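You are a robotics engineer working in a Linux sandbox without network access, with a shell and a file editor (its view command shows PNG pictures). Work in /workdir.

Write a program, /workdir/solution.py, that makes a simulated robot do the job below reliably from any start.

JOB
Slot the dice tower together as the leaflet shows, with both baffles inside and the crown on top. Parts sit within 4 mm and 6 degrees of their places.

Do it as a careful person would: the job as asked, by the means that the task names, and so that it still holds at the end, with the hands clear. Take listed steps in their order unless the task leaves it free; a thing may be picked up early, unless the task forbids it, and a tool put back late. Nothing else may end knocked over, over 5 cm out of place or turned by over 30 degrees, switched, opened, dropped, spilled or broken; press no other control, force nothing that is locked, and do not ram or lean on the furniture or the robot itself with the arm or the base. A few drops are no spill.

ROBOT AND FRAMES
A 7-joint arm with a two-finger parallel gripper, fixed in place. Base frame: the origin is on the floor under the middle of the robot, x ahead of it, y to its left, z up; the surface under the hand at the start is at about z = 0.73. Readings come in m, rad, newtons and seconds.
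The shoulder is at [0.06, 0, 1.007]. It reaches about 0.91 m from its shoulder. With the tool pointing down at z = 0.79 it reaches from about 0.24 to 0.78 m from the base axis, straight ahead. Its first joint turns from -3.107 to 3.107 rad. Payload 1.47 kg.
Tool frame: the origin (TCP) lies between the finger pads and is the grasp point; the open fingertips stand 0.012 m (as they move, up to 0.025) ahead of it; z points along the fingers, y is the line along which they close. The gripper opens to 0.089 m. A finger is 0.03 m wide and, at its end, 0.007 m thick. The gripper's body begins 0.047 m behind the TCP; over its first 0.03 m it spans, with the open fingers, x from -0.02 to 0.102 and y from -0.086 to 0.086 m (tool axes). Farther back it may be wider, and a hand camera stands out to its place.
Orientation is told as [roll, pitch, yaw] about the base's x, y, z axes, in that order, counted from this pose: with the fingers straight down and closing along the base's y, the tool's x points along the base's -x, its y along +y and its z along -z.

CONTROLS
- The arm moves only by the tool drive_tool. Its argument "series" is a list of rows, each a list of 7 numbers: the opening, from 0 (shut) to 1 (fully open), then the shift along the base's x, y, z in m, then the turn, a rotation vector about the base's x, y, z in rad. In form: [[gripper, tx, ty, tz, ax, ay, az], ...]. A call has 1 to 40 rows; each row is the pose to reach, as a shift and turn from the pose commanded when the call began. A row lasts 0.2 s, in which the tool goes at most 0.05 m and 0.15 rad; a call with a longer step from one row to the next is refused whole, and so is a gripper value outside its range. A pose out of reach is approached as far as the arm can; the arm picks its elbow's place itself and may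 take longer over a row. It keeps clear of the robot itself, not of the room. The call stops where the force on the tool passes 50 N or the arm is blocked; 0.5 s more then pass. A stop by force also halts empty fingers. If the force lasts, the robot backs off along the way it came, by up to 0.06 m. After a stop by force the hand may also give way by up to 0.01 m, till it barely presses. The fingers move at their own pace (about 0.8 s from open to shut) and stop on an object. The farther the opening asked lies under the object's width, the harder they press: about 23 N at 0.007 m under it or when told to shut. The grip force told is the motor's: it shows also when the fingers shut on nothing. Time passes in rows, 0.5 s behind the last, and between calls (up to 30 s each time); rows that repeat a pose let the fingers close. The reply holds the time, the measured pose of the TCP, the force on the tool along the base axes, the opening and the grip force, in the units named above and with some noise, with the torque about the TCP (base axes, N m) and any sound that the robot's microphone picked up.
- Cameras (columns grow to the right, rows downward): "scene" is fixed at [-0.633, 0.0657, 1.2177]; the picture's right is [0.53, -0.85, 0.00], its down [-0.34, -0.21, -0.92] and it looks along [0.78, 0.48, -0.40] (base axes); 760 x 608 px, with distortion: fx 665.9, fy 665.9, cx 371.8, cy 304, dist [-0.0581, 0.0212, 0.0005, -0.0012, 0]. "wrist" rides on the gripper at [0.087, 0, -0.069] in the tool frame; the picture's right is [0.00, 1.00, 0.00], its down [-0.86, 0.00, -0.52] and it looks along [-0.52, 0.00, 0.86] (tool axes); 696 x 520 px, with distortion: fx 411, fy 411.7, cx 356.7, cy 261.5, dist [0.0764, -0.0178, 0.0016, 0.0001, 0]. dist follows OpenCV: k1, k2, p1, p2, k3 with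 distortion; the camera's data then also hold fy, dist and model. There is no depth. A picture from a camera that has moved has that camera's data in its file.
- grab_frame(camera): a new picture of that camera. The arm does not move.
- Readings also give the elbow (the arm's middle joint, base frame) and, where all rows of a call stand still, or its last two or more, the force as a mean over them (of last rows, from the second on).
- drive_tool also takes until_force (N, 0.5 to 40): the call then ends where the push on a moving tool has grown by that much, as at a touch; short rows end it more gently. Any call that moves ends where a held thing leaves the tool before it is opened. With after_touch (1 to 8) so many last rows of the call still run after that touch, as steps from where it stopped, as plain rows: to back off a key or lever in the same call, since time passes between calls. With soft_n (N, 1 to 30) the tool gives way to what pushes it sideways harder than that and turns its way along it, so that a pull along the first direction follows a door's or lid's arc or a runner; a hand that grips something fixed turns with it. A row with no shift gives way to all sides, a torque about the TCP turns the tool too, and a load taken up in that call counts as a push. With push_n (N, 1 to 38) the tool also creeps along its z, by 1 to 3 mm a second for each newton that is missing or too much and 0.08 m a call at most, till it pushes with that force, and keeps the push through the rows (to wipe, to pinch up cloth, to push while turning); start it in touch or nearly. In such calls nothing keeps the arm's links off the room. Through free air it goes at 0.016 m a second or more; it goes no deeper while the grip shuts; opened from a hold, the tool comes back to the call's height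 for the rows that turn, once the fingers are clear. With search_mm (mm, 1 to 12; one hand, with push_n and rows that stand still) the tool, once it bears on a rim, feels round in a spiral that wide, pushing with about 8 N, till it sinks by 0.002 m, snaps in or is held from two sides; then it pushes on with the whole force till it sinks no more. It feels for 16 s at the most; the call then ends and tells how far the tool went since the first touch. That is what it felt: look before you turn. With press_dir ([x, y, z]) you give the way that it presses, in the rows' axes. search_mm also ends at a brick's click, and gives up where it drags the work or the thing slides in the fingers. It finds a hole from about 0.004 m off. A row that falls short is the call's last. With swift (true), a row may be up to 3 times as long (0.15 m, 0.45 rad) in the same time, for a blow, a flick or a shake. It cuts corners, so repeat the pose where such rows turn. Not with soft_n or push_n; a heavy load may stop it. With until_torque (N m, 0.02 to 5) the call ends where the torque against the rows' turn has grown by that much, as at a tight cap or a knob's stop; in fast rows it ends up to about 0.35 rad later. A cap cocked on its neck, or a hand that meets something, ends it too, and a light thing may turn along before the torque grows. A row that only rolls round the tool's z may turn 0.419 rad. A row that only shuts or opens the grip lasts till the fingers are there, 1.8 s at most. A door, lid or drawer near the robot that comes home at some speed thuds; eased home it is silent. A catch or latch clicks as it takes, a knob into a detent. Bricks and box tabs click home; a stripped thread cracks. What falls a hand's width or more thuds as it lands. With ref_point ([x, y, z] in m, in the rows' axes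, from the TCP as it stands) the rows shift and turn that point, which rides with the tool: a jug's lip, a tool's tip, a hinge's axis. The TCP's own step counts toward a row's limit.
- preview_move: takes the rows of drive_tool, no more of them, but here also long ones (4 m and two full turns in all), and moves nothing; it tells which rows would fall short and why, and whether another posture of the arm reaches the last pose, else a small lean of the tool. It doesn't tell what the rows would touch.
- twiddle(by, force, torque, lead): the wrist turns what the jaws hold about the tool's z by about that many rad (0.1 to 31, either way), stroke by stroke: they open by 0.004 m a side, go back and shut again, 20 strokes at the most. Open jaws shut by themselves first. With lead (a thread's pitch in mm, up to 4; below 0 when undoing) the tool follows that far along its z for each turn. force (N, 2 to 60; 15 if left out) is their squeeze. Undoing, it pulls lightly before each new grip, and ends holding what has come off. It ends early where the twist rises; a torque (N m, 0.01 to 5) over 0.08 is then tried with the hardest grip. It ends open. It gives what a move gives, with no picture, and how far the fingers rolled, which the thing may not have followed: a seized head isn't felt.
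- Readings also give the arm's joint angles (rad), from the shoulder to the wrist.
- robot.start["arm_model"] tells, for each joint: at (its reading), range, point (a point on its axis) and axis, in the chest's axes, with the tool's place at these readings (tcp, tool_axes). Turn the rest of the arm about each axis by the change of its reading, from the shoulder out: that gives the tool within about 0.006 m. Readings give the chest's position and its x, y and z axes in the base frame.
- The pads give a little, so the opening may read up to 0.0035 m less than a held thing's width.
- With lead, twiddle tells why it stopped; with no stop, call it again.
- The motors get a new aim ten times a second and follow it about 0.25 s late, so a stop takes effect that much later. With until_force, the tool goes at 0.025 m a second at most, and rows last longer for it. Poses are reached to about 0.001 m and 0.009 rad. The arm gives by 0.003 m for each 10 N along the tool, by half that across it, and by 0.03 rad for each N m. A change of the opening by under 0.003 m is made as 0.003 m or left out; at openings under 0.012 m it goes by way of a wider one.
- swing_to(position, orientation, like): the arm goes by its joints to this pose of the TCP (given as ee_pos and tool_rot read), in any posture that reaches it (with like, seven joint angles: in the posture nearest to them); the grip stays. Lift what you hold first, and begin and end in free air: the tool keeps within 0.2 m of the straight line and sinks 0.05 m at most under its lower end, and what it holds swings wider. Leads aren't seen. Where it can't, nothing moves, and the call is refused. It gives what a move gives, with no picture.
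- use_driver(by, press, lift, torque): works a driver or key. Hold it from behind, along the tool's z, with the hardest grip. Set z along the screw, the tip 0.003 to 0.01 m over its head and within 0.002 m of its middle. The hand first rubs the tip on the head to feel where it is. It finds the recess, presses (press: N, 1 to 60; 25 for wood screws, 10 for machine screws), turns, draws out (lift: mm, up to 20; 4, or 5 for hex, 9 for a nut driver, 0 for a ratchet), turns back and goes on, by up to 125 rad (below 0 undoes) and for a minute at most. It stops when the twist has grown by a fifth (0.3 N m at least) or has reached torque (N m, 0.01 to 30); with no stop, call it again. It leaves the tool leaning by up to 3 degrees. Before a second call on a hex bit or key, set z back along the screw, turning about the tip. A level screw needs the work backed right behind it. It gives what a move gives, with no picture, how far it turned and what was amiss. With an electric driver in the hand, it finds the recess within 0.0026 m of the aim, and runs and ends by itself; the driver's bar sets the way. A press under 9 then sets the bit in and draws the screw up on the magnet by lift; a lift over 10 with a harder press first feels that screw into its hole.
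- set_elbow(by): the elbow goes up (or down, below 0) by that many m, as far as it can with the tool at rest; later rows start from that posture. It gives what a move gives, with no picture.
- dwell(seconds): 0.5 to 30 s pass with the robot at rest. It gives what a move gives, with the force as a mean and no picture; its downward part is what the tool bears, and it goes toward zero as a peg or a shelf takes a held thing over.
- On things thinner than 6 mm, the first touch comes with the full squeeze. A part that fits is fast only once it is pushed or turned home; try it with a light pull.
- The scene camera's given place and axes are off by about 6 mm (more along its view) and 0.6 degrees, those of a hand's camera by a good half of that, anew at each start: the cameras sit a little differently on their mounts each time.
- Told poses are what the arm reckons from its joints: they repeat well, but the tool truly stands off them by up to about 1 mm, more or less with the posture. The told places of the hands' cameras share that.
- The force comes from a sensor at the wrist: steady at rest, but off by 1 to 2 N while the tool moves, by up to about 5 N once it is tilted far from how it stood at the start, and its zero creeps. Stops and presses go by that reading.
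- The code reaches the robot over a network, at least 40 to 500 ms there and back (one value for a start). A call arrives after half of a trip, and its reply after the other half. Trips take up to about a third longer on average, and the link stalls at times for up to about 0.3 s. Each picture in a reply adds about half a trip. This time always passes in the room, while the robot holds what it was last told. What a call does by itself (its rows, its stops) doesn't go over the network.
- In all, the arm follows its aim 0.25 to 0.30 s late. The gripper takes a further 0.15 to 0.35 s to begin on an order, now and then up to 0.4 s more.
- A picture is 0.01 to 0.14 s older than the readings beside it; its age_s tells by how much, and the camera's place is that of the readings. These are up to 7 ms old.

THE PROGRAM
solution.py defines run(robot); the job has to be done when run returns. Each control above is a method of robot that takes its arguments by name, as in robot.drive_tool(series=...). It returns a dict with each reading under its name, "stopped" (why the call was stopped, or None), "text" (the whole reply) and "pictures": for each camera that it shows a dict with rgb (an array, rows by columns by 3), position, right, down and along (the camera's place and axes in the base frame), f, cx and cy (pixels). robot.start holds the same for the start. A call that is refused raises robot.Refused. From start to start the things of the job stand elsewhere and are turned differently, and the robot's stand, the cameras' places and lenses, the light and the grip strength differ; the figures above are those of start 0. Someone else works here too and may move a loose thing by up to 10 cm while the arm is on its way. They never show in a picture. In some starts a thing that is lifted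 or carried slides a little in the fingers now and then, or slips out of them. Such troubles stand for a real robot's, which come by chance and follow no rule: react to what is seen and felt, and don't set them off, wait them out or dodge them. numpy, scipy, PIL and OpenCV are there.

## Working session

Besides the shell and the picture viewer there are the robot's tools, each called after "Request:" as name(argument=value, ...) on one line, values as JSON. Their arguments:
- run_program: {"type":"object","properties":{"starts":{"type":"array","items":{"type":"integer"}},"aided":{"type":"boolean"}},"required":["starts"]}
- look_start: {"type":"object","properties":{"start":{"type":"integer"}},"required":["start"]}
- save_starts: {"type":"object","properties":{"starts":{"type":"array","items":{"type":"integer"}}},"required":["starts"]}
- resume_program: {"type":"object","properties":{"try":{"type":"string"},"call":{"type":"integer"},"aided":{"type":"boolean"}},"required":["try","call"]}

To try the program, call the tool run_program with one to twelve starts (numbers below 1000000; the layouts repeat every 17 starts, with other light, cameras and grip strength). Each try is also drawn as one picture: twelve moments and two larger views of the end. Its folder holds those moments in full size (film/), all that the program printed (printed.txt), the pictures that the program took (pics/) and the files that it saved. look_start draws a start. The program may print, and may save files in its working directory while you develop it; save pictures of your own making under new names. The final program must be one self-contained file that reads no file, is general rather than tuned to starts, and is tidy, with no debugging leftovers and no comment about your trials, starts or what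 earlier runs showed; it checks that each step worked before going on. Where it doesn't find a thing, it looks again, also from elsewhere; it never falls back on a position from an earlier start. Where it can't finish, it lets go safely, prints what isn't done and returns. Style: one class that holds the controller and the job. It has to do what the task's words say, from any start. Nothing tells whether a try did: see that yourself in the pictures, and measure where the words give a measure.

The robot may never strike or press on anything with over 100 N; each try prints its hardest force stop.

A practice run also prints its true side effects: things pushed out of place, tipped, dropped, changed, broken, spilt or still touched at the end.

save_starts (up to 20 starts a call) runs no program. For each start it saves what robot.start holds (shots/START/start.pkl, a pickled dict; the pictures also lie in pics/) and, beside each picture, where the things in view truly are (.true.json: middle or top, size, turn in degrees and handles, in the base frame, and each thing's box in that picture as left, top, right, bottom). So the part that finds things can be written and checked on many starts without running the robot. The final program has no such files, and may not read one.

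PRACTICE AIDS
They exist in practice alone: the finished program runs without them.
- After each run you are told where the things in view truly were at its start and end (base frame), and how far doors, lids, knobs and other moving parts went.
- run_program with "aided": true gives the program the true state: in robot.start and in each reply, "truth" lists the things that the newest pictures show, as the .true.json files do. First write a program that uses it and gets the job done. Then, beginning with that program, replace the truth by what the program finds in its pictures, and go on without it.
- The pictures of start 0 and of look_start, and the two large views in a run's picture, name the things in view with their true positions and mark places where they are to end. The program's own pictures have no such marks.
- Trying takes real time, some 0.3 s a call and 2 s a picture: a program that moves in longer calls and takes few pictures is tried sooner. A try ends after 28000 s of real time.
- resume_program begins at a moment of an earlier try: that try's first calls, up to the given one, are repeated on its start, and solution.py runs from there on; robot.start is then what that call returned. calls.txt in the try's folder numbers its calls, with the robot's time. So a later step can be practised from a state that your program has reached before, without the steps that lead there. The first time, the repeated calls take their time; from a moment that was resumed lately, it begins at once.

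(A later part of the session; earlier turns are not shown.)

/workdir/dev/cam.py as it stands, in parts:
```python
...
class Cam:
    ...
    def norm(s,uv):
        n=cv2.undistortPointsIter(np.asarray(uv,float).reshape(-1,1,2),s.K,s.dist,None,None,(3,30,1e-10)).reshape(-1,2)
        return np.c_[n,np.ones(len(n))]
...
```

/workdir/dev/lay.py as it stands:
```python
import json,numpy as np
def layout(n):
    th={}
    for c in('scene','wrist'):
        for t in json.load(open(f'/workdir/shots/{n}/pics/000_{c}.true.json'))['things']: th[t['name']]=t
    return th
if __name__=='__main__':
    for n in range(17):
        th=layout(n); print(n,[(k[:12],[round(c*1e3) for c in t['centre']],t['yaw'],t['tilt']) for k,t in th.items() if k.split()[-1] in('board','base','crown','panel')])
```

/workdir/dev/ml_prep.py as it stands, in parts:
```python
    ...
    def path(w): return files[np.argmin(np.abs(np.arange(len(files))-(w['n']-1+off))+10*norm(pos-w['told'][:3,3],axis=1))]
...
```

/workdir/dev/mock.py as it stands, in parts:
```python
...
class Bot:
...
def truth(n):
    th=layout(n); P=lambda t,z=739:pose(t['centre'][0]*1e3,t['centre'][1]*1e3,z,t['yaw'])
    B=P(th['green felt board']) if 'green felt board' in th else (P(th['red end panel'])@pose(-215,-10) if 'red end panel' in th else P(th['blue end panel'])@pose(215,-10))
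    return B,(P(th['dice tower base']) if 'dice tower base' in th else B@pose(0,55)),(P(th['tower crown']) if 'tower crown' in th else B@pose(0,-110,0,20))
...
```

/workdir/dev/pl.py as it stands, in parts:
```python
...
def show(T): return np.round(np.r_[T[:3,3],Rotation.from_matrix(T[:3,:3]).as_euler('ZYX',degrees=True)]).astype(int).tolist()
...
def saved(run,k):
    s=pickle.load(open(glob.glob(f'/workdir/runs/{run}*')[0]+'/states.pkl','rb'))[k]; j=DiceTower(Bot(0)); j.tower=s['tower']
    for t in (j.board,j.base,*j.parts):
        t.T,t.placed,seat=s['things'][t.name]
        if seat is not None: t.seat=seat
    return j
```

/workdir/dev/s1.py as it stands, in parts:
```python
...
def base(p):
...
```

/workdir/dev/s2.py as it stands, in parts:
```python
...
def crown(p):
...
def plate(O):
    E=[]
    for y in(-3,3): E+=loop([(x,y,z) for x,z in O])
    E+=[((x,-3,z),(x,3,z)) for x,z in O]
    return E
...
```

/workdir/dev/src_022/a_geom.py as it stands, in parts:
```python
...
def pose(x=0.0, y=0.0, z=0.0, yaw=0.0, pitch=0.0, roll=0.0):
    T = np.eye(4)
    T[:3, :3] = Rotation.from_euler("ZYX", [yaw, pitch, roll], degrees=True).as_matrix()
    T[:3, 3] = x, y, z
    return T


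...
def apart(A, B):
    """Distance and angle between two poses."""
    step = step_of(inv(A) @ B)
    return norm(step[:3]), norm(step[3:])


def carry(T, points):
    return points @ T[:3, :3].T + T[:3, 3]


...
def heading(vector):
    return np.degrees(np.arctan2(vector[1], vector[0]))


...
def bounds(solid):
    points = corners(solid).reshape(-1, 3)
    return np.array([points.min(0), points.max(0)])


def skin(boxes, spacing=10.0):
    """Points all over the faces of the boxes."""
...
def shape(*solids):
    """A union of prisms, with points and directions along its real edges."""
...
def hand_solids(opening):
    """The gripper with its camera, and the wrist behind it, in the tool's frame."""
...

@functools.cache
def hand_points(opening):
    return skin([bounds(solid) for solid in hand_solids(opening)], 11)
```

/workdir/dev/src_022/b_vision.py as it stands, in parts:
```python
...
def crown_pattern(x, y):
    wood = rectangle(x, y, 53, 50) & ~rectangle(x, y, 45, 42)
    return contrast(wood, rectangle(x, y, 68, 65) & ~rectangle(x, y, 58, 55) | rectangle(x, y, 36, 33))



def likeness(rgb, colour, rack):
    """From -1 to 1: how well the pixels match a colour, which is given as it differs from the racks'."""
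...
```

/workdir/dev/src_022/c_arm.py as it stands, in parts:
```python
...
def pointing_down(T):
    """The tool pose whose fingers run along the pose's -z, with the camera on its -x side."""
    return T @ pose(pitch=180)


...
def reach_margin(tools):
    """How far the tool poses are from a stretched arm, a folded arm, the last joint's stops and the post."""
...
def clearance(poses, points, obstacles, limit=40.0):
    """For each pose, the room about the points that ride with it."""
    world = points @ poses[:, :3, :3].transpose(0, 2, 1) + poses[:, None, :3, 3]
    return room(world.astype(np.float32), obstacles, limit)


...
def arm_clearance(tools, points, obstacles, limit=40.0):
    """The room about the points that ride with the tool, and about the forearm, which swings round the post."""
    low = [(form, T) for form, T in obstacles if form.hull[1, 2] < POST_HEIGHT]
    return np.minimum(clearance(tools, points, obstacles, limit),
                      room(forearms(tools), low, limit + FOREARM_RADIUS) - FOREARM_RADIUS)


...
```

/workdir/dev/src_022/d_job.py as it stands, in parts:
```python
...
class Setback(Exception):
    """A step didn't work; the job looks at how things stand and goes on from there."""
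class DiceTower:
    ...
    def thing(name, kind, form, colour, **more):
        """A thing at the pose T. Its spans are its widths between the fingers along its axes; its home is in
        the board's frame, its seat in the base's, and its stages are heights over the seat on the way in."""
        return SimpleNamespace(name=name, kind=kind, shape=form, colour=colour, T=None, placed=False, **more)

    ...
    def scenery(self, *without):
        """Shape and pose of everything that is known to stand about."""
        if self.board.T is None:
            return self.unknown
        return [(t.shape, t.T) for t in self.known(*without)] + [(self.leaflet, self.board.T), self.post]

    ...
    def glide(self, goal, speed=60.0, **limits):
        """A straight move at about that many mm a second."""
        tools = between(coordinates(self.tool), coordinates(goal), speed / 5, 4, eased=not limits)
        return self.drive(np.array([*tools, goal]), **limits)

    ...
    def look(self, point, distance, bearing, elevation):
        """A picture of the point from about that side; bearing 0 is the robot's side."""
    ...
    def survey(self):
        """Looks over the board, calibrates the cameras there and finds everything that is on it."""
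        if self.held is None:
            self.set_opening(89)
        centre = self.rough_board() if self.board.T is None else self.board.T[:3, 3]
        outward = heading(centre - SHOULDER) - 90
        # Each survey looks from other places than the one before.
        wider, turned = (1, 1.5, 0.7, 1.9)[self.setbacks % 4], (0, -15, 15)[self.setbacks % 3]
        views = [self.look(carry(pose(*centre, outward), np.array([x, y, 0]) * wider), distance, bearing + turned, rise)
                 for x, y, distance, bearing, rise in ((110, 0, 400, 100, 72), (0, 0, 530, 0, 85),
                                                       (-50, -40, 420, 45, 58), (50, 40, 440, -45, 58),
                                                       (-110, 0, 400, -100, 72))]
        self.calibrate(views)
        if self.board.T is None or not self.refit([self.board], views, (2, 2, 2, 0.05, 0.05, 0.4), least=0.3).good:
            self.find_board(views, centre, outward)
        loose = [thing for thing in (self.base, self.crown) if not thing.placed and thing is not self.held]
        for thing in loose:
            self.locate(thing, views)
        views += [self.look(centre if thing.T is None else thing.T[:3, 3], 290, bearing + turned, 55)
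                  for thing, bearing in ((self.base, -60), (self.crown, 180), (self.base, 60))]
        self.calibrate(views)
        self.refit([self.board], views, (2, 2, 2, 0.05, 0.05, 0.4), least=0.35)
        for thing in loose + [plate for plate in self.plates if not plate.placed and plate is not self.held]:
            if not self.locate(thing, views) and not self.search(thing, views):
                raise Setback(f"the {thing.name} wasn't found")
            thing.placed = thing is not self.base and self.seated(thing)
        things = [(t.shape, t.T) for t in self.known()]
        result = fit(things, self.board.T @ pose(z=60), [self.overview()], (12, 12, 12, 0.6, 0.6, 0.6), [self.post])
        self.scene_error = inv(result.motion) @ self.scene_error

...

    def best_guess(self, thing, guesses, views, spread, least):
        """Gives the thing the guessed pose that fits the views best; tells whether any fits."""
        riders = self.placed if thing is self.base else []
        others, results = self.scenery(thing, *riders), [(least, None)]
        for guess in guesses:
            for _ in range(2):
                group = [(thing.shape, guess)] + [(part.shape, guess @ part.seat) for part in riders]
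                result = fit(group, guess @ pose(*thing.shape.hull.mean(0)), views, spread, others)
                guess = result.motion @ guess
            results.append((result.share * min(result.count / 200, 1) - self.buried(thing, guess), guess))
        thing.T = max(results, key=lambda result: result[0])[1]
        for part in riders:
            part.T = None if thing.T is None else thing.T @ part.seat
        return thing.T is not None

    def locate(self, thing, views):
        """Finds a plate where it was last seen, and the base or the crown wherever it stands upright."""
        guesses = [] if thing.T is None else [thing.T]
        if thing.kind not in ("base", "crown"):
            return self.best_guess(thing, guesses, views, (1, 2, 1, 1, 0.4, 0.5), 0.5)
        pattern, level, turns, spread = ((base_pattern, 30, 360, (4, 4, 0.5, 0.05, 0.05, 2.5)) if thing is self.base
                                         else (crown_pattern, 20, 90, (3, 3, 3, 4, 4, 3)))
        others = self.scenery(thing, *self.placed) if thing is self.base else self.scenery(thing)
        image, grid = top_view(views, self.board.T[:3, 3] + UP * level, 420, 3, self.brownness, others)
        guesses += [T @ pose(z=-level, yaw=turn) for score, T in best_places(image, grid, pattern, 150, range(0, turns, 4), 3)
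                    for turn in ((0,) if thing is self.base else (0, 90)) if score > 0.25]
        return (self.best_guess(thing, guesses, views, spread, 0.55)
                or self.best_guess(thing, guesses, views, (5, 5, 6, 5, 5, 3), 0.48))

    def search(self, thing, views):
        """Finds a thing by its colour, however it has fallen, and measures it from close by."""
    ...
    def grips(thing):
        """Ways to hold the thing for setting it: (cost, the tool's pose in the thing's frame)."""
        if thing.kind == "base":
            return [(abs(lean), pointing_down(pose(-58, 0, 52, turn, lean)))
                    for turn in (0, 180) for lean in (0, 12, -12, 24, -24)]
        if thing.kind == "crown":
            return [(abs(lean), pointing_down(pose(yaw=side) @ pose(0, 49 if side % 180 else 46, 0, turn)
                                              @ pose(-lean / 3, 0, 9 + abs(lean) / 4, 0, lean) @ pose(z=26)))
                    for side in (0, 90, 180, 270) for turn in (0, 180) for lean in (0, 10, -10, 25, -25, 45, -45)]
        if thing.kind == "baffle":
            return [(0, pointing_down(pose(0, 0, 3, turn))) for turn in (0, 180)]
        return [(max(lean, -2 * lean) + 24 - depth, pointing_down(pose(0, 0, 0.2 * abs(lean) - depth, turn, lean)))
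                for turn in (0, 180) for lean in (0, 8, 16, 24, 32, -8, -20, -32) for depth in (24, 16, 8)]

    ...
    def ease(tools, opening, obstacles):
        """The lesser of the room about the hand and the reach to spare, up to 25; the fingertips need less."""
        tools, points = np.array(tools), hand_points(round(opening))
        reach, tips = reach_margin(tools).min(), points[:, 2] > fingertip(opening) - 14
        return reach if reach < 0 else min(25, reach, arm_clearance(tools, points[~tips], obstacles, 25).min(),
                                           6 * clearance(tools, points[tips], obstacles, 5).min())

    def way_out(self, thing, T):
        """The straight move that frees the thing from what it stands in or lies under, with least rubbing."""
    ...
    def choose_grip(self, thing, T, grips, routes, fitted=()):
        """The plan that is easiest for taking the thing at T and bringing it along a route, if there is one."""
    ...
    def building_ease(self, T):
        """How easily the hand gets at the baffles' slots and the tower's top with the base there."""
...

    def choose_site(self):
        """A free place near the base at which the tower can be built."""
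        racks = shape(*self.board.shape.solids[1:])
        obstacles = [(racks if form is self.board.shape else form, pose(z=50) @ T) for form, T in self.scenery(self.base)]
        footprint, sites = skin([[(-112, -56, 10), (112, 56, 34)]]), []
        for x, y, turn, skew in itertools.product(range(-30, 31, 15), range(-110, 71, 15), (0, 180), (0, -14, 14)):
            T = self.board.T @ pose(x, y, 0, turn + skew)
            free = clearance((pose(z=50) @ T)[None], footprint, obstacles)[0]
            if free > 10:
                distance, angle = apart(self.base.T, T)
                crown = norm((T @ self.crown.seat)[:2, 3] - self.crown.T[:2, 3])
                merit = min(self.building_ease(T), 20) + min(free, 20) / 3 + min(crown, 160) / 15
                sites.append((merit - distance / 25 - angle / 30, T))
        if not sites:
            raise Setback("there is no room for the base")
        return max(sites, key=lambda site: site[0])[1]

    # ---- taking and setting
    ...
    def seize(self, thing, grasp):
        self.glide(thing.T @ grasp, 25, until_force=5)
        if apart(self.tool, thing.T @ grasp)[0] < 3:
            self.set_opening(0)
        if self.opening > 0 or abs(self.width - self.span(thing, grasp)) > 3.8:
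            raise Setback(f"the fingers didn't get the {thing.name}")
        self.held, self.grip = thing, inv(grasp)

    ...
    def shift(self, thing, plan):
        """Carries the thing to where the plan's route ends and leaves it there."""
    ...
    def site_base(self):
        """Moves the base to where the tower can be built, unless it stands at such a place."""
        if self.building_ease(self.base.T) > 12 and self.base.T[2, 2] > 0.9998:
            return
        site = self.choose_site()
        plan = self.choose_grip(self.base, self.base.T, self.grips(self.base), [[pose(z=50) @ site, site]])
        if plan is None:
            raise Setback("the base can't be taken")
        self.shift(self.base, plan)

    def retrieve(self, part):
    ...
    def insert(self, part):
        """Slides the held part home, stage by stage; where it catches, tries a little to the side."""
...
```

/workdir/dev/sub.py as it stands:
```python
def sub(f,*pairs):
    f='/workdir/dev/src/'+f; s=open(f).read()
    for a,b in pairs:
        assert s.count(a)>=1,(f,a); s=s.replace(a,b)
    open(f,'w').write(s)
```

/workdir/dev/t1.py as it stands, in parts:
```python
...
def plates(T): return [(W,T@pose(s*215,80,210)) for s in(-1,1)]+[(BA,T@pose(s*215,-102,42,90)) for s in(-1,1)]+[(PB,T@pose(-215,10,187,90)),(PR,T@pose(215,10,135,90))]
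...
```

View /workdir/runs/022_start41/film.png

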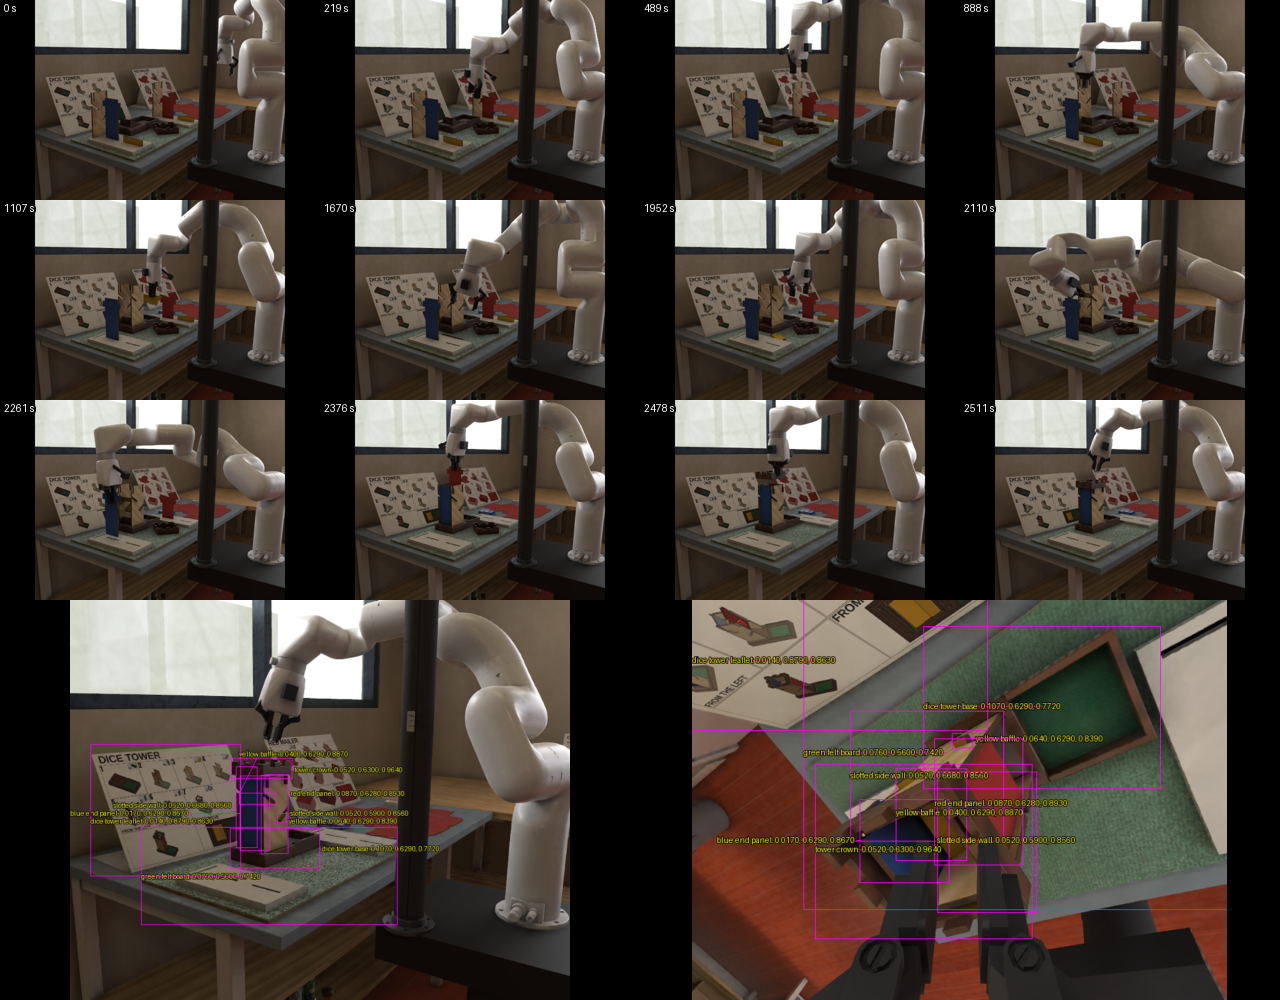

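```bash
cd /workdir/dev; cat pl.py; cat mock.py; cat mk2.sh; cat mk.sh; cat q1.py
```

```text
# offline planning on hand-made or saved states
import sys; sys.argv,ARGS=sys.argv[:1],sys.argv[1:]
exec(open('/workdir/dev/mock.py').read().split("def go(")[0])
import glob
def show(T): return np.round(np.r_[T[:3,3],Rotation.from_matrix(T[:3,:3]).as_euler('ZYX',degrees=True)]).astype(int).tolist()
def make(board,base,placed,crown=None):
    j=DiceTower(Bot(0)); j.board.T=pose(*board); j.base.T=j.tower=pose(*base)
    j.crown.T=pose(*crown) if crown else j.board.T@pose(0,-130)
    for i,p in enumerate(j.parts):
        p.placed=i<placed
        if p.placed: p.T=j.base.T@p.seat
        elif p is not j.crown: p.T=j.board.T@p.home
    return j
def saved(run,k):
    s=pickle.load(open(glob.glob(f'/workdir/runs/{run}*')[0]+'/states.pkl','rb'))[k]; j=DiceTower(Bot(0)); j.tower=s['tower']
    for t in (j.board,j.base,*j.parts):
        t.T,t.placed,seat=s['things'][t.name]
        if seat is not None: t.seat=seat
    return j
import sys,pickle,time; sys.path.insert(0,'/workdir/dev')
for f in ('a_geom','b_vision','c_arm','d_job'): exec(compile(open(f'/workdir/dev/src/{f}.py').read(),f,'exec'),globals())
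from lay import layout
class Bot:
    def __init__(s,n):
        s.start=pickle.load(open(f'/workdir/shots/{n}/start.pkl','rb')); s.T=told_tool(s.start); s.w=.089; s.rows=0; s.calls=0; s.minreach=99; s.pics=0; s.job=None
        s.M=inv(s.T)@make_view(s.start['pictures']['wrist']).told
    def rep(s): return {'ee_pos':s.T[:3,3]/1e3,'tool_rot':Rotation.from_matrix(s.T[:3,:3]@DOWN).as_euler('xyz'),'width':s.w,'stopped':None,'joint angles':[0]*7,'ft_force':[0,0,0],'wrist_torque':[0,0,0],'text':''}
    def drive_tool(s,series,**k):
        S=np.array(series); assert len(S)<=40; s.rows+=len(S); s.calls+=1
        P=np.vstack([np.zeros(7),S]); assert norm(np.diff(P[:,1:4],axis=0),axis=1).max()<=.05
        R=Rotation.from_rotvec(P[:,4:]); assert (R[1:]*R[:-1].inv()).magnitude().max()<=.15,(R[1:]*R[:-1].inv()).magnitude().max()
        T=s.T.copy(); T[:3,3]+=S[-1,1:4]*1e3; T[:3,:3]=R[-1].as_matrix()@T[:3,:3]; s.T=T; s.minreach=min(s.minreach,reach_margin(T))
        s.w=S[-1,0]*.089 if S[-1,0]>0 else (.065 if s.w>.06 else .006)
        return s.rep()
    def swing_to(s,**k): s.calls+=1; return s.rep()
    def grab_frame(s,camera):
        if camera=='scene': return {'pictures':s.start['pictures']}
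        s.pics+=1; C=s.T@s.M; p=dict(s.start['pictures']['wrist']); p.update(position=C[:3,3]/1e3,right=C[:3,0],down=C[:3,1],along=C[:3,2]); return {'pictures':{'wrist':p}}
def fit(parts,*a,**k): return SimpleNamespace(motion=np.eye(4),share=1,count=500)
def hand_eye(v): return np.eye(4)
def truth(n):
    th=layout(n); P=lambda t,z=739:pose(t['centre'][0]*1e3,t['centre'][1]*1e3,z,t['yaw'])
    B=P(th['green felt board']) if 'green felt board' in th else (P(th['red end panel'])@pose(-215,-10) if 'red end panel' in th else P(th['blue end panel'])@pose(215,-10))
    return B,(P(th['dice tower base']) if 'dice tower base' in th else B@pose(0,55)),(P(th['tower crown']) if 'tower crown' in th else B@pose(0,-110,0,20))
def go(n,verbose=False,B=None):
    B,Tb,Tc=B or truth(n); bot=Bot(n); job=DiceTower(bot); global best_places
    job.rough_board=lambda:B[:3,3]; best_places=lambda *a:[(1,B)]
    def find(t,v):
        if t.kind in('base','crown'): t.T=Tb if t is job.base else Tc
        return True
    job.locate=find; cg=job.take; G=[]
    def choose(t,p):
        G.append(f'{np.degrees(np.arccos(-p.grasp[2,2])):.0f}/{p.grasp[2,3]:.0f}/{norm(p.out[:3,3]):.0f}'); cg(t,p)
    job.take=choose; t=time.time()
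    try: job.assemble(); res='ok'
    except Setback as e:
        res=str(e)+' '+str([p.name for p in job.parts if p.placed][-1:])
        if verbose: raise
    f=lambda T:np.round([*(inv(B)@T)[:2,3],heading((inv(B)@T)[:3,0])]).astype(int).tolist()
    print(n,res,'base',f(Tb),'->',f(job.base.T),'crown',f(Tc),'ease %.0f'%job.building_ease(job.base.T) if res!='ok' else '','leans',*G,'rows',bot.rows,'calls',bot.calls,'pics',bot.pics,'reach %.0f cpu %.0f'%(bot.minreach,time.time()-t),flush=True)
if __name__=='__main__':
    for n in (map(int,sys.argv[1:]) if sys.argv[1:] else range(17)): go(n,len(sys.argv)==2)
#!/bin/bash
cd /workdir/dev; export OMP_NUM_THREADS=1 OPENBLAS_NUM_THREADS=1
(python3 mock.py 0 1 2 3 4 5 6 7 8 > /tmp/m1 2>&1 & python3 mock.py 9 10 11 12 13 14 15 16 > /tmp/m2 2>&1; wait); cat /tmp/m1 /tmp/m2
#!/bin/bash
cd /workdir/dev/src
if [ "$1" = final ]; then cat a_geom.py b_vision.py c_arm.py d_job.py > /workdir/solution.py
else cat a_geom.py b_vision.py c_arm.py d_job.py z_dev.py $1 > /workdir/solution.py; fi
python3 -m py_compile /workdir/solution.py && rm -rf /workdir/__pycache__
exec(open('/workdir/dev/pl.py').read())
for run,k,name in (('018_start29',1,'upper'),('018_start30',7,'blue'),('018_start33',6,'lower')):
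    j=saved(run,k); p=next(p for p in j.parts if name in p.name); B=inv(j.board.T)
    print(run,p.name,show(B@p.T),'mid',carry(B@p.T,p.shape.hull.mean(0)).round(),'axes z',p.T[2,:3].round(2),'base',show(B@j.base.T),'crown',show(B@j.crown.T))
    routes=[[pose(z=35)@T,T] for T in j.rests(p) if j.plan_setting(p,T)]
    G=j.makeshift_grips(p); out=j.way_out(p,p.T); here=j.scenery(p)
    E=[(j.ease([p.T@g@pose(z=-b) for b in (0,25,60)]+[out@p.T@g],j.gape(p,g),here),c,g) for c,g in G+j.grips(p)]
    ok=[e for e in E if e[0]>3]; print(' routes',len(routes),'takeable',len(ok),'of',len(E),'out',out[:3,3].round(), 'best',max(e[0] for e in E))
    for e,c,g in sorted(ok,key=lambda e:-e[0])[:8]: print('   ',round(e),c,show(g),'span',j.span(p,g),'set',round(max(j.ease([T@g for T in r],j.gape(p,g),here) for r in routes)))
```

```bash
cd /workdir/dev; f=../runs/022_start44/log.txt; grep -n "passed 50\|force on the tool pass\|stopped" $f | grep -v "changed by as much" | cut -c1-300; grep -n -B8 -A6 "NOT ARRIVED" $f | cut -c1-220 | head -70; echo ------; f=../runs/022_start39/log.txt; n=$(grep -n "SETBACK" $f | sed -n 1p | cut -d: -f1); sed -n "$((n-16)),$((n+1))p" $f | cut -c1-220; grep "crown \[\|guess crown" $f | tail -8 | cut -c1-200
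```

```text
221:  #137 t352 13 5 [471.9 226.7 783.4] F[-0.4 -0.2 0.6] w16.0 J[0.9 0.3 -0.4 2.2 0.3 0.6 2.7] sw-41 stopped in row 13: the force on the tool passed its limit at 50 N (the readings are from after the stop); the commanded pose is now the measured one stopped in row 13: the force on the tool passed i
48-     load fit58.. 68 68 69 39 33 26 27 27 43 change [-0.5, -0.1, -2.8, -0.1, 0.5, -0.1] centre [431.0, 492.0, 823.0]
49-  #34 t111 8  [325.5 447.9 843.3] F[0.0 0.4 -4.6] w64.0 J[1.3 0.3 -0.2 2.0 0.1 0.8 1.5] sw-19  
50-     load fit67.. 73 73 45 32 27 27 27 24 49 change [0.0, 0.0, -0.1, 0.2, -0.1, -0.0] centre [375.0, 419.0, 822.0]
51-> set_down cpu 38
52-  #37 t115 10 8 [325.6 448.7 798.3] F[0.0 0.1 -4.6] w64.0 J[1.2 0.4 -0.2 2.0 0.1 0.7 1.5] sw-22  
53-     arrived [-0.22, -0.14, 0.21, -0.11, 0.29, 0.04]
54-  #38 t118 5 8 [325.9 448.5 794.9] F[0.5 -0.2 -2.5] w64.0 J[1.2 0.4 -0.2 2.0 0.1 0.7 1.5] sw-22 stopped in row 5: the force on the tool changed by as much as was asked; the commanded pose now lies on the row's line, a
55-  #39 t119 dwell  [325.8 448.8 794.9] F[-0.5 0.1 -2.9] w64.0 J[1.2 0.4 -0.2 2.0 0.1 0.7 1.5] sw-22  
56:     NOT ARRIVED [-0.09, -0.33, -1.89, 0.18, -0.05, -0.02]
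57-> let_go cpu 38
58-  #40 t121 3  [325.8 448.7 794.9] F[-0.2 0.1 0.0] w84.8 J[1.2 0.4 -0.2 2.0 0.1 0.7 1.5] sw-22  
59-  #41 t125 15  [326.0 448.7 860.3] F[0.1 0.2 -0.3] w84.8 J[1.2 0.3 -0.2 2.0 0.1 0.9 1.5] sw-16  
60-> inspect_tower cpu 38
61-  #42 t128 14  [362.4 350.1 918.9] F[-0.2 0.3 -0.3] w84.8 J[1.1 -0.1 -0.3 2.3 0.2 0.8 2.2] sw4  
62-  #44 t133 20  [408.3 427.9 930.7] F[-0.2 0.1 -0.2] w84.8 J[1.1 0.3 -0.3 1.8 0.1 1.1 0.9] sw-19  
--
214-> set_part lower baffle cpu 55
215-> take lower baffle cpu 55
216-     plan cost 55 grasp [0.0, 0.0, 3.0, 180.0, 0.0, 180.0] tool [471.0, 227.0, 781.0, -135.0, 0.0, 0.0] -> [355.0, 430.0, 853.0, -121.0, 28.0, 47.0] out [0.0, -0.0, 30.0]
217-  #133 t341 3  [426.0 442.5 1040.2] F[-0.3 -0.1 -0.4] w16.0 J[0.9 0.5 -0.1 1.2 0.2 1.6 0.8] sw-7  
218-  #134 t348 30  [471.2 227.2 846.3] F[-0.3 0.2 -0.3] w16.0 J[0.9 0.2 -0.4 2.2 0.1 0.8 2.8] sw-22  
219-    fit176 approach lower ba v[46] share 0.71 n 94 step [0.48 -1.14 0.03 0.01 -0.0 -0.12]
220-  #136 t349 3  [472.4 226.5 839.3] F[-0.3 0.1 -0.2] w16.0 J[0.9 0.2 -0.4 2.2 0.1 0.7 2.8] sw-24  
221-  #137 t352 13 5 [471.9 226.7 783.4] F[-0.4 -0.2 0.6] w16.0 J[0.9 0.3 -0.4 2.2 0.3 0.6 2.7] sw-41 stopped in row 13: the force on the tool passed its limit at 50 N (the readings are from after the stop); the commande
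222:     NOT ARRIVED [0.24, -0.05, -2.33, 0.02, -0.11, 0.09]
223-  #138 t354 3  [472.0 226.4 783.3] F[0.2 -1.0 -0.2] w6.0 J[0.9 0.3 -0.4 2.2 0.3 0.6 2.7] sw-41  
224-  #139 t357 10  [472.2 226.6 813.0] F[-0.1 0.4 -0.7] w6.0 J[1.0 0.3 -0.5 2.2 0.2 0.7 2.7] sw-34  
225-     load fit177.. 80 73 42 24 29 27 19 30 72 change [-0.1, -0.3, 0.2, 0.3, -0.6, -0.4] centre [472.0, 227.0, 789.0]
226-  #142 t363 22  [415.7 394.2 902.9] F[-0.9 -0.5 -1.0] w6.0 J[0.6 0.6 -0.2 1.5 0.8 1.7 2.3] sw-17  
227-> insert lower baffle cpu 56
228-> align lower baffle cpu 56
--
242-  #152 t382 10 7 [353.7 430.7 854.1] F[-0.7 -0.5 1.4] w6.0 J[0.7 0.6 -0.1 1.7 0.9 1.5 2.3] sw-16  
243-     arrived [-0.31, 0.27, -0.9, -0.06, -0.33, -0.14]
244-> let_go cpu 57
245-  #153 t384 3  [353.7 430.6 853.3] F[-0.9 -0.5 -0.6] w16.0 J[0.7 0.6 -0.1 1.7 0.9 1.5 2.3] sw-16  
246-  #154 t388 15  [399.3 403.0 890.1] F[-1.1 -0.3 -0.8] w16.0 J[0.7 0.6 -0.2 1.6 0.9 1.6 2.3] sw-19  
247-> push_home lower baffle cpu 57
248-  #155 t389 3  [399.3 403.1 890.1] F[-1.2 -0.4 -0.8] w0.0 J[0.7 0.6 -0.2 1.6 0.9 1.6 2.3] sw-19  
249-  #156 t394 19 6 [371.1 420.5 868.0] F[-0.2 -1.0 -0.4] w0.0 J[0.7 0.6 -0.1 1.7 0.9 1.5 2.3] sw-18 stopped in row 19: the force on the tool changed by as much as was asked; the commanded pose now lies on the row's lin
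250:     NOT ARRIVED [-0.74, 0.22, -3.23, -0.06, -0.21, -0.16]
251-  #157 t397 10  [399.3 403.1 890.2] F[-1.0 -0.5 -0.8] w0.0 J[0.7 0.6 -0.2 1.6 0.9 1.6 2.3] sw-18  
252-> inspect_tower cpu 57
253-  #158 t402 21  [342.3 351.7 1040.0] F[0.0 0.5 -0.6] w0.0 J[0.9 -0.2 -0.1 2.1 0.1 1.1 2.2] sw6  
254-  #160 t407 20  [421.6 444.8 1039.9] F[-0.4 -0.2 -0.5] w0.0 J[0.9 0.5 -0.1 1.2 0.2 1.6 0.8] sw-6  
255-    fit206 inspect_tower base v[53 54] share 0.77 n 1011 step [0.88 1.02 -0.93 -0.01 0.03 0.18]
256-    fit207 inspect_tower second s v[53 54] share 0.79 n 607 step [-0.61 0.52 -1.31 -0.26 0.11 0.05]
------
      upper baffle [1.3, -0.6, 2.1, 0.1, -0.0, 0.2]
      lower baffle [-1.1, -2.3, 0.4, -0.0, -0.1, -0.0]
      blue end panel [-1.0, -0.1, -1.2, 0.1, -0.2, 0.5]
      red end panel [0.1, 0.7, -0.8, -0.6, -0.1, 0.2]
      crown [19.4, 482.7, 738.7, 85.6, -0.1, 0.0]
> set_part crown cpu 78
> take crown cpu 78
     plan cost 20 grasp [0.0, 46.0, 35.0, 180.0, 0.0, 180.0] tool [-26.0, 486.0, 774.0, 266.0, 0.0, 0.0] -> [118.0, 552.0, 989.0, -13.0, -0.0, 0.0] out [0.0, -0.0, 45.0]
  #272 t711 3  [227.1 619.5 1034.0] F[-0.4 0.1 -0.4] w16.1 J[1.2 0.6 -0.1 1.0 0.4 1.5 0.3] sw-6  
  #273 t718 25  [99.8 493.6 1004.5] F[-0.2 0.2 -0.2] w16.1 J[1.2 0.0 0.2 1.9 0.2 1.2 -1.3] sw1  
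  #274 t724 24  [-26.9 486.3 839.0] F[-0.5 0.1 -0.4] w16.1 J[1.4 0.3 0.3 2.1 -0.1 0.8 -2.8] sw22  
    fit339 approach crown v[87] share 0.80 n 653 step [0.23 -0.38 -0.5 -0.07 0.02 -0.05]
  #276 t725 3  [-25.9 486.8 830.8] F[-0.8 0.5 -0.1] w16.1 J[1.4 0.3 0.3 2.1 -0.1 0.8 -2.8] sw24  
  #277 t729 13 5 [-25.6 486.2 773.1] F[-0.7 0.2 -0.4] w16.1 J[1.4 0.4 0.3 2.1 -0.2 0.6 -2.7] sw32  
     arrived [0.16, -0.49, 0.03, 0.07, -0.18, -0.01]
  #278 t730 3  [-25.6 486.2 773.2] F[-0.7 0.3 -0.4] w0.0 J[1.4 0.4 0.3 2.1 -0.2 0.6 -2.7] sw32  
!! SETBACK the fingers didn't get the crown
> regroup cpu 79
      crown [19.4, 482.7, 738.7, 85.6, -0.1, 0.0]
      crown [19.4, 482.7, 738.7, 85.6, -0.1, 0.0]
      crown [19.4, 482.7, 738.7, 85.6, -0.1, 0.0]
     guess crown fit349.. 38 85 60 60 85 34 36 -> [-36.4, 471.7, 739.5, 85.3, 0.1, -0.1]
     guess crown fit372.. 84 83 55 55 84 32 30 -> [-36.6, 471.7, 739.3, 85.3, -0.0, -0.1]
      crown [-36.6, 471.7, 739.3, 85.3, -0.0, -0.1]
      crown [-36.6, 471.7, 739.3, 85.3, -0.0, -0.1]
      crown [-0.8, -0.4, -1.1, 0.0, -0.4, -0.1]
```

View /workdir/runs/022_start42/film.png

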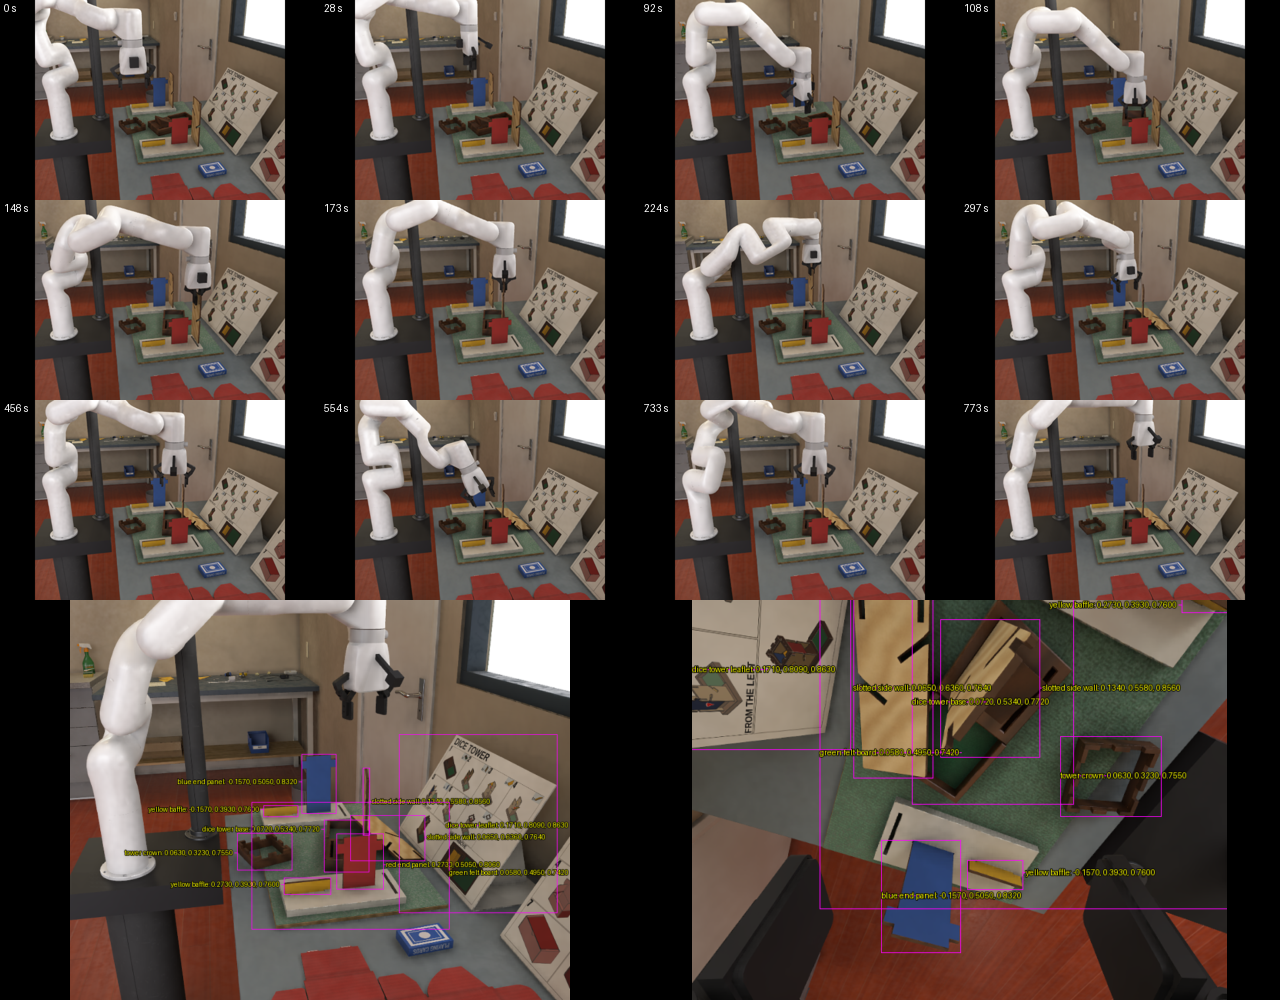

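```bash
cd /workdir/dev; f=../runs/022_start42/log.txt; n=$(grep -n "SETBACK" $f | sed -n 1p | cut -d: -f1); sed -n "$((n-22)),$((n+1))p" $f | cut -c1-220; grep "guess second\|  board\|  base\|  crown" $f | tail -14 | cut -c1-200
```

```text
    fit108 inspect_tower second s v[26 27] share 0.76 n 685 step [1.22 0.67 0.78 -0.13 0.17 0.13]
      board [55.7, 494.7, 737.1, 0.1, -0.0, -0.0]
      base [71.1, 533.9, 738.0, 165.7, -0.1, 0.1]
      first side wall [1.2, 0.7, 0.8, -0.1, 0.2, 0.1]
      crown [62.6, 322.6, 737.4, 18.9, 0.0, -0.0]
> set_part second side wall cpu 44
> take second side wall cpu 44
     plan cost 41 grasp [0.0, 0.0, -16.0, 180.0, 0.0, 180.0] tool [-158.0, 575.0, 932.0, 180.0, 0.0, 0.0] -> [115.0, 483.0, 944.0, -14.0, -0.0, 0.0] out [0.0, -0.0, 30.0]
  #73 t203 7  [99.8 559.8 1096.7] F[0.1 0.4 -0.3] w16.0 J[1.4 0.3 0.2 1.3 -0.1 1.6 1.1] sw11  
  #74 t205 swing_to  [99.8 560.3 1097.0] F[-0.2 -0.3 -0.5] w16.0 J[0.8 0.5 1.0 1.2 -0.4 1.6 1.3] sw66  
  #75 t206 3  [99.6 560.3 1096.8] F[-0.3 -0.3 -0.2] w16.0 J[0.8 0.5 1.0 1.2 -0.4 1.6 1.3] sw66  
  #76 t214 32  [-157.7 574.0 996.8] F[0.0 -0.2 -0.6] w16.0 J[1.2 0.9 1.3 1.2 -0.8 1.6 -0.8] sw118  
    fit109 approach second s v[28] share 0.80 n 212 step [0.42 0.07 -0.1 -0.09 -0.01 0.1]
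  #78 t215 3  [-157.6 574.7 990.1] F[-0.2 -0.2 -0.2] w16.0 J[1.2 0.9 1.3 1.2 -0.8 1.6 -0.8] sw119  
  #79 t218 13 5 [-157.6 575.0 932.1] F[-0.3 0.0 -0.4] w16.0 J[1.2 0.9 1.3 1.4 -0.9 1.5 -0.8] sw134  
     arrived [-0.17, 0.17, 0.06, -0.0, 0.05, -0.31]
  #80 t220 3  [-157.7 575.0 932.2] F[0.1 0.3 -0.3] w6.0 J[1.2 0.9 1.3 1.4 -0.9 1.4 -0.8] sw134  
  #81 t223 10  [-157.6 574.9 962.2] F[-0.4 -0.4 -1.0] w6.0 J[1.2 0.9 1.3 1.3 -0.9 1.5 -0.8] sw127  
     load fit110.. 85 80 72 61 59 55 54 53 79 change [-0.5, -0.2, -0.2, 0.1, -0.1, -0.1] centre [-158.0, 575.0, 873.0]
  #84 t231 27  [-1.5 516.2 1058.9] F[-0.2 -0.3 -0.9] w6.0 J[0.6 0.4 1.3 1.6 -0.4 1.4 0.8] sw82  
  #85 t233 26  [6.3 512.9 1063.5] F[0.0 -0.4 -0.3] w0.0 J[0.6 0.3 1.3 1.6 -0.3 1.5 0.8] sw75 stopped in row 6: the held thing left the tool; the commanded pose is now the measured one stopped in row 6: the held thing lef
  #86 t235 dwell  [6.3 512.9 1063.4] F[-0.2 -0.3 -0.3] w0.0 J[0.6 0.3 1.3 1.6 -0.3 1.5 0.8] sw75  
!! SETBACK the second side wall slipped out of the fingers
> regroup cpu 46
     guess second side wall fit370.. 84 -> [161.5, 670.4, 743.3, 112.1, 15.4, 100.9]
      board [55.7, 494.9, 737.7, 0.2, -0.1, 0.0]
      base [70.8, 534.0, 738.2, 165.8, 0.2, -0.1]
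      crown [63.0, 322.7, 737.6, 18.9, -0.0, 0.1]
      board [55.7, 494.9, 737.7, 0.2, -0.1, 0.0]
      base [71.3, 533.7, 738.1, 165.7, 0.2, -0.1]
      crown [63.0, 322.7, 737.6, 18.9, -0.0, 0.1]
     guess second side wall fit429.. 82 -> [162.2, 669.5, 743.8, 111.7, 15.5, 100.7]
      board [59.2, 494.8, 737.5, 0.0, -0.0, 0.0]
      base [70.9, 533.9, 737.6, 165.7, -0.0, -0.0]
      crown [62.4, 322.4, 737.1, 18.8, 0.2, -0.2]
      board [59.2, 494.8, 737.5, 0.0, -0.0, 0.0]
      base [71.1, 533.6, 737.6, 165.6, -0.0, -0.0]
      crown [62.4, 322.4, 737.1, 18.8, 0.2, -0.2]
```

```bash
cd /workdir/dev; cat > r1.py <<'E'
exec(open('/workdir/dev/pl.py').read())
for n in map(int,ARGS):
    B,Tb,Tc=truth(n); j=DiceTower(Bot(0)); j.board.T=B; j.base.T=j.tower=Tb; j.crown.T=Tc
    for p in j.plates: p.T=B@p.home
    f=lambda T:np.round([*(inv(B)@T)[:2,3],heading((inv(B)@T)[:3,0])]).astype(int).tolist()
    s=j.choose_site(); e=j.building_ease(s); j.crown.T=B@pose(0,-900); s2=j.choose_site()
    print(n,'board',show(B)[:2],show(B)[3],'base',f(Tb),'%.0f'%j.building_ease(Tb),'crown',f(Tc),'site',f(s),'%.0f'%e,'| free',f(s2),'%.0f'%j.building_ease(s2),flush=True)
E
export OMP_NUM_THREADS=1; (python3 r1.py 0 1 2 3 4 5 6 7 8 > /tmp/a1 & python3 r1.py 9 10 11 12 13 14 15 16 > /tmp/a2; wait); cat /tmp/a1 /tmp/a2
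cat > r2.py <<'E'
exec(open('/workdir/dev/pl.py').read())
j=saved('022_start37',1); p=j.plates[3]; print(show(p.T))
here=j.scenery(p); there=j.scenery(p,j.base,*j.placed); out=j.way_out(p,p.T)
for c,g in j.grips(p):
    tools=np.array([p.T@g@pose(z=-b) for b in (0,25,60)]+[out@p.T@g])
    print('take',j.ease(tools,16,here),reach_margin(tools).round(),clearance(tools,hand_points(16),here).round(1),arm_clearance(tools,hand_points(16),here).round(1))
    for turn in (0,180):
        tools=np.array([j.tower@p.seat@pose(z=u,yaw=turn)@g for u in p.stages]); print('  set',j.ease(tools,16,there),reach_margin(tools).round(),clearance(tools,hand_points(16),there).round(1),arm_clearance(tools,hand_points(16),there).round(1))
print(len(hand_points(16)))
E
python3 r2.py
```

```text
0 board [29, 540] 0 base [-42, 54, 89] -154 crown [81, -183, -122] site [15, 40, 166] 19 | free [15, 40, 166] 19
1 board [65, 590] 0 base [0, 55, 0] -22 crown [-63, -170, -117] site [0, -5, 166] 20 | free [0, -5, 166] 20
2 board [8, 595] 0 base [0, 55, 0] -57 crown [65, -175, 24] site [15, 25, 180] 11 | free [15, -20, 166] 14
3 board [63, 480] 0 base [0, 55, 0] -16 crown [-15, -140, 9] site [0, 55, 166] 20 | free [0, 55, 166] 20
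4 board [117, 506] 4 base [-34, 112, -180] -30 crown [84, -113, 102] site [0, 70, 166] 25 | free [0, 70, 166] 25
5 board [57, 584] 0 base [0, 53, 0] -19 crown [-38, -102, 86] site [-15, 25, 180] 14 | free [0, -5, 166] 20
6 board [72, 537] 0 base [-19, 84, 166] -9 crown [74, -182, 134] site [0, 55, 166] 25 | free [0, 55, 166] 25
7 board [76, 560] 0 base [0, 55, 0] -2 crown [45, -87, -42] site [30, 70, 0] 6 | free [0, 25, 166] 20
8 board [58, 495] 0 base [25, 30, 107] -71 crown [5, -172, 19] site [15, 25, 166] 21 | free [15, 25, 166] 21
9 board [110, 496] 1 base [0, 55, 0] -4 crown [77, -120, 165] site [0, 55, 166] 25 | free [0, 55, 166] 25
10 board [391, 450] -45 base [0, 55, 0] -42 crown [40, -186, -100] site [15, -35, 14] 21 | free [0, -50, 14] 25
11 board [118, 479] -2 base [0, 55, 0] -1 crown [-8, -160, 102] site [0, 55, 166] 25 | free [0, 55, 166] 25
12 board [28, 571] -3 base [0, 55, 0] -41 crown [-22, -135, 141] site [15, 55, 180] 17 | free [15, -5, 166] 20
13 board [8, 595] 0 base [0, 55, 0] -57 crown [3, -139, 26] site [15, 25, 180] 11 | free [15, -20, 166] 14
14 board [81, 469] -5 base [-10, 81, 13] -17 crown [51, -83, -175] site [0, 70, 180] 21 | free [0, 70, 166] 25
15 board [56, 455] -1 base [-7, 46, -167] -3 crown [60, -128, 50] site [15, 55, 166] 20 | free [15, 55, 166] 20
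16 board [13, 476] 0 base [0, 55, 0] -27 crown [-46, -81, -96] site [15, 70, 166] 12 | free [15, 70, 166] 12
[-81, 343, 781, 92, 0, 0]
take -1.3648759126663208 [48. 48. 48. 48.] [-1.2 -1.1  7.  -1.4] [-1.2 -1.1  7.  -1.4]
  set 25 [ 92.  99. 115.] [27.9 31.7 32.9] [27.9 31.7 32.9]
  set 25 [26. 26. 26.] [27.9 31.7 32.9] [27.9 31.7 32.9]
take -2.9065680503845215 [70. 70. 70. 70.] [-2.9 -2.5 -0.9 -2.3] [-2.9 -2.5 -0.9 -2.3]
  set 25 [26. 26. 26.] [27.9 31.7 32.9] [27.9 31.7 32.9]
  set 25 [ 92.  99. 115.] [27.9 31.7 32.9] [27.9 31.7 32.9]
1766
```

```bash
cd /workdir/dev; cat sub.py; python3 - <<'E'
import sys; sys.path.insert(0,'.')
from sub import sub
sub('a_geom.py',('''


@functools.cache
def hand_points(opening):
    return skin([bounds(solid) for solid in hand_solids(opening)], 11)
''','''

@functools.cache
def hand_points(opening):
    """Points all over the hand; those on the fingers' ends lie closer than a plate is thick."""
    return np.vstack([skin([bounds(solid)], 5 if solid.high > 0 else 11) for solid in hand_solids(opening)])

'''))
sub('b_vision.py',('''36, 33))



''','''36, 33))


'''))
sub('d_job.py',
('''            if not self.locate(thing, views) and not self.search(thing, views):
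''','''            locate = self.locate if thing in loose else self.locate_plate
            if not locate(thing, views) and not self.search(thing, views):
'''),
('''    def best_guess(self, thing, guesses, views, spread, least):''','''    def best_guess(self, thing, guesses, views, spread, least, enough=200):'''),
('min(result.count / 200, 1)','min(result.count / enough, 1)'),
('''    def locate(self, thing, views):
        """Finds a plate where it was last seen, and the base or the crown wherever it stands upright."""
        guesses = [] if thing.T is None else [thing.T]
        if thing.kind not in ("base", "crown"):
            return self.best_guess(thing, guesses, views, (1, 2, 1, 1, 0.4, 0.5), 0.5)
''','''    def locate_plate(self, plate, views):
        """Finds a plate where it was last seen, with a closer look at that place if need be."""
        last, spread = plate.T, (1, 2, 1, 1, 0.4, 0.5)
        if last is None or self.best_guess(plate, [last], views, spread, 0.55, enough=120):
            return last is not None
        plate.T = last
        closer = [self.look(carry(last, plate.shape.hull.mean(0)), 330, bearing, 50) for bearing in (-50, 50)]
        return self.best_guess(plate, [last], views + closer, spread, 0.5)

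    def locate(self, thing, views):
        """Finds the base or the crown wherever it stands upright."""
        guesses = [] if thing.T is None else [thing.T]
'''),
('''            return [(0, pointing_down(pose(0, 0, 3, turn))) for turn in (0, 180)]
''','''            return [(5 * abs(x), pointing_down(pose(x, 0, 3, turn))) for turn in (0, 180) for x in (0, 6, -6)]
'''),
('''        self.glide(thing.T @ grasp, 25, until_force=5)
        if apart(self.tool, thing.T @ grasp)[0] < 3:
''','''        if self.glide(thing.T @ grasp @ pose(z=-7), 25, until_force=5):
            self.glide(thing.T @ grasp, 8, until_force=5)
        if apart(self.tool, thing.T @ grasp)[0] < 4:
'''),
('''    def choose_site(self):
        """A free place near the base at which the tower can be built."""
        racks = shape(*self.board.shape.solids[1:])
        obstacles = [(racks if form is self.board.shape else form, pose(z=50) @ T) for form, T in self.scenery(self.base)]
''','''    def choose_site(self, crown):
        """A free place near the base at which the tower can be built, with the crown at that pose."""
        racks = shape(*self.board.shape.solids[1:])
        obstacles = self.scenery(self.base, self.board, self.crown) + [(racks, self.board.T), (self.crown.shape, crown)]
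        obstacles = [(form, pose(z=50) @ T) for form, T in obstacles]
'''),
('''                crown = norm((T @ self.crown.seat)[:2, 3] - self.crown.T[:2, 3])
                merit = min(self.building_ease(T), 20) + min(free, 20) / 3 + min(crown, 160) / 15
''','''                gap = norm((T @ self.crown.seat)[:2, 3] - crown[:2, 3])
                merit = min(self.building_ease(T), 20) + min(free, 20) / 3 + min(gap, 160) / 15
'''),
('''        if not sites:
            raise Setback("there is no room for the base")
        return max(sites, key=lambda site: site[0])[1]
''','''        return max(sites, key=lambda site: site[0], default=(0, self.base.T))[1]
'''),
('''        if self.building_ease(self.base.T) > 12 and self.base.T[2, 2] > 0.9998:
            return
        site = self.choose_site()
        plan = self.choose_grip(self.base, self.base.T, self.grips(self.base), [[pose(z=50) @ site, site]])
        if plan is None:
            raise Setback("the base can't be taken")
        self.shift(self.base, plan)
''','''        present = self.building_ease(self.base.T) if self.base.T[2, 2] > 0.9998 else -np.inf
        if present > 12:
            return
        site = self.choose_site(self.crown.T)
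        if self.building_ease(site) < 10:
            site = self.make_room(site)
        if self.building_ease(site) > present + 3:
            plan = self.choose_grip(self.base, self.base.T, self.grips(self.base), [[pose(z=50) @ site, site]])
            if plan is None:
                raise Setback("the base can't be taken")
            self.shift(self.base, plan)

    def make_room(self, site):
        """Moves the crown to the board's near edge if that frees a better site; tells the site to use."""
        crown, body = self.crown, skin(self.crown.shape.boxes)
        for x in (0, 45, -45, 85, -85):
            spot = self.board.T @ pose(x, -126)
            if clearance((pose(z=15) @ spot)[None], body, self.scenery(crown, self.board))[0] > 12:
                better = self.choose_site(spot)
                routes = [[pose(z=45) @ T, T] for T in (spot @ pose(yaw=turn) for turn in (0, 90, 180, 270))]
                plan = self.choose_grip(crown, crown.T, self.grips(crown), routes)
                if plan and self.building_ease(better) > self.building_ease(site) + 4:
                    self.shift(crown, plan)
                    return better
                break
        return site
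'''))
E
sed -i 's/job.locate=find;/job.locate=job.locate_plate=find;/' mock.py; python3 mock.py 7 2
```

```text
def sub(f,*pairs):
    f='/workdir/dev/src/'+f; s=open(f).read()
    for a,b in pairs:
        assert s.count(a)>=1,(f,a); s=s.replace(a,b)
    open(f,'w').write(s)
7 ok base [0, 55, 0] -> [0, 40, 166] crown [45, -87, -42]  leans 0/35/45 0/52/50 8/-22/30 0/-16/30 0/3/30 0/3/30 0/-24/30 0/-24/30 0/35/45 rows 2534 calls 200 pics 61 reach 9 cpu 49
2 ok base [0, 55, 0] -> [15, 25, 180] crown [65, -175, 24]  leans 0/52/50 24/-19/30 32/-10/30 0/3/30 0/3/30 8/-22/30 0/-24/30 0/35/45 rows 2402 calls 186 pics 58 reach 11 cpu 32
```

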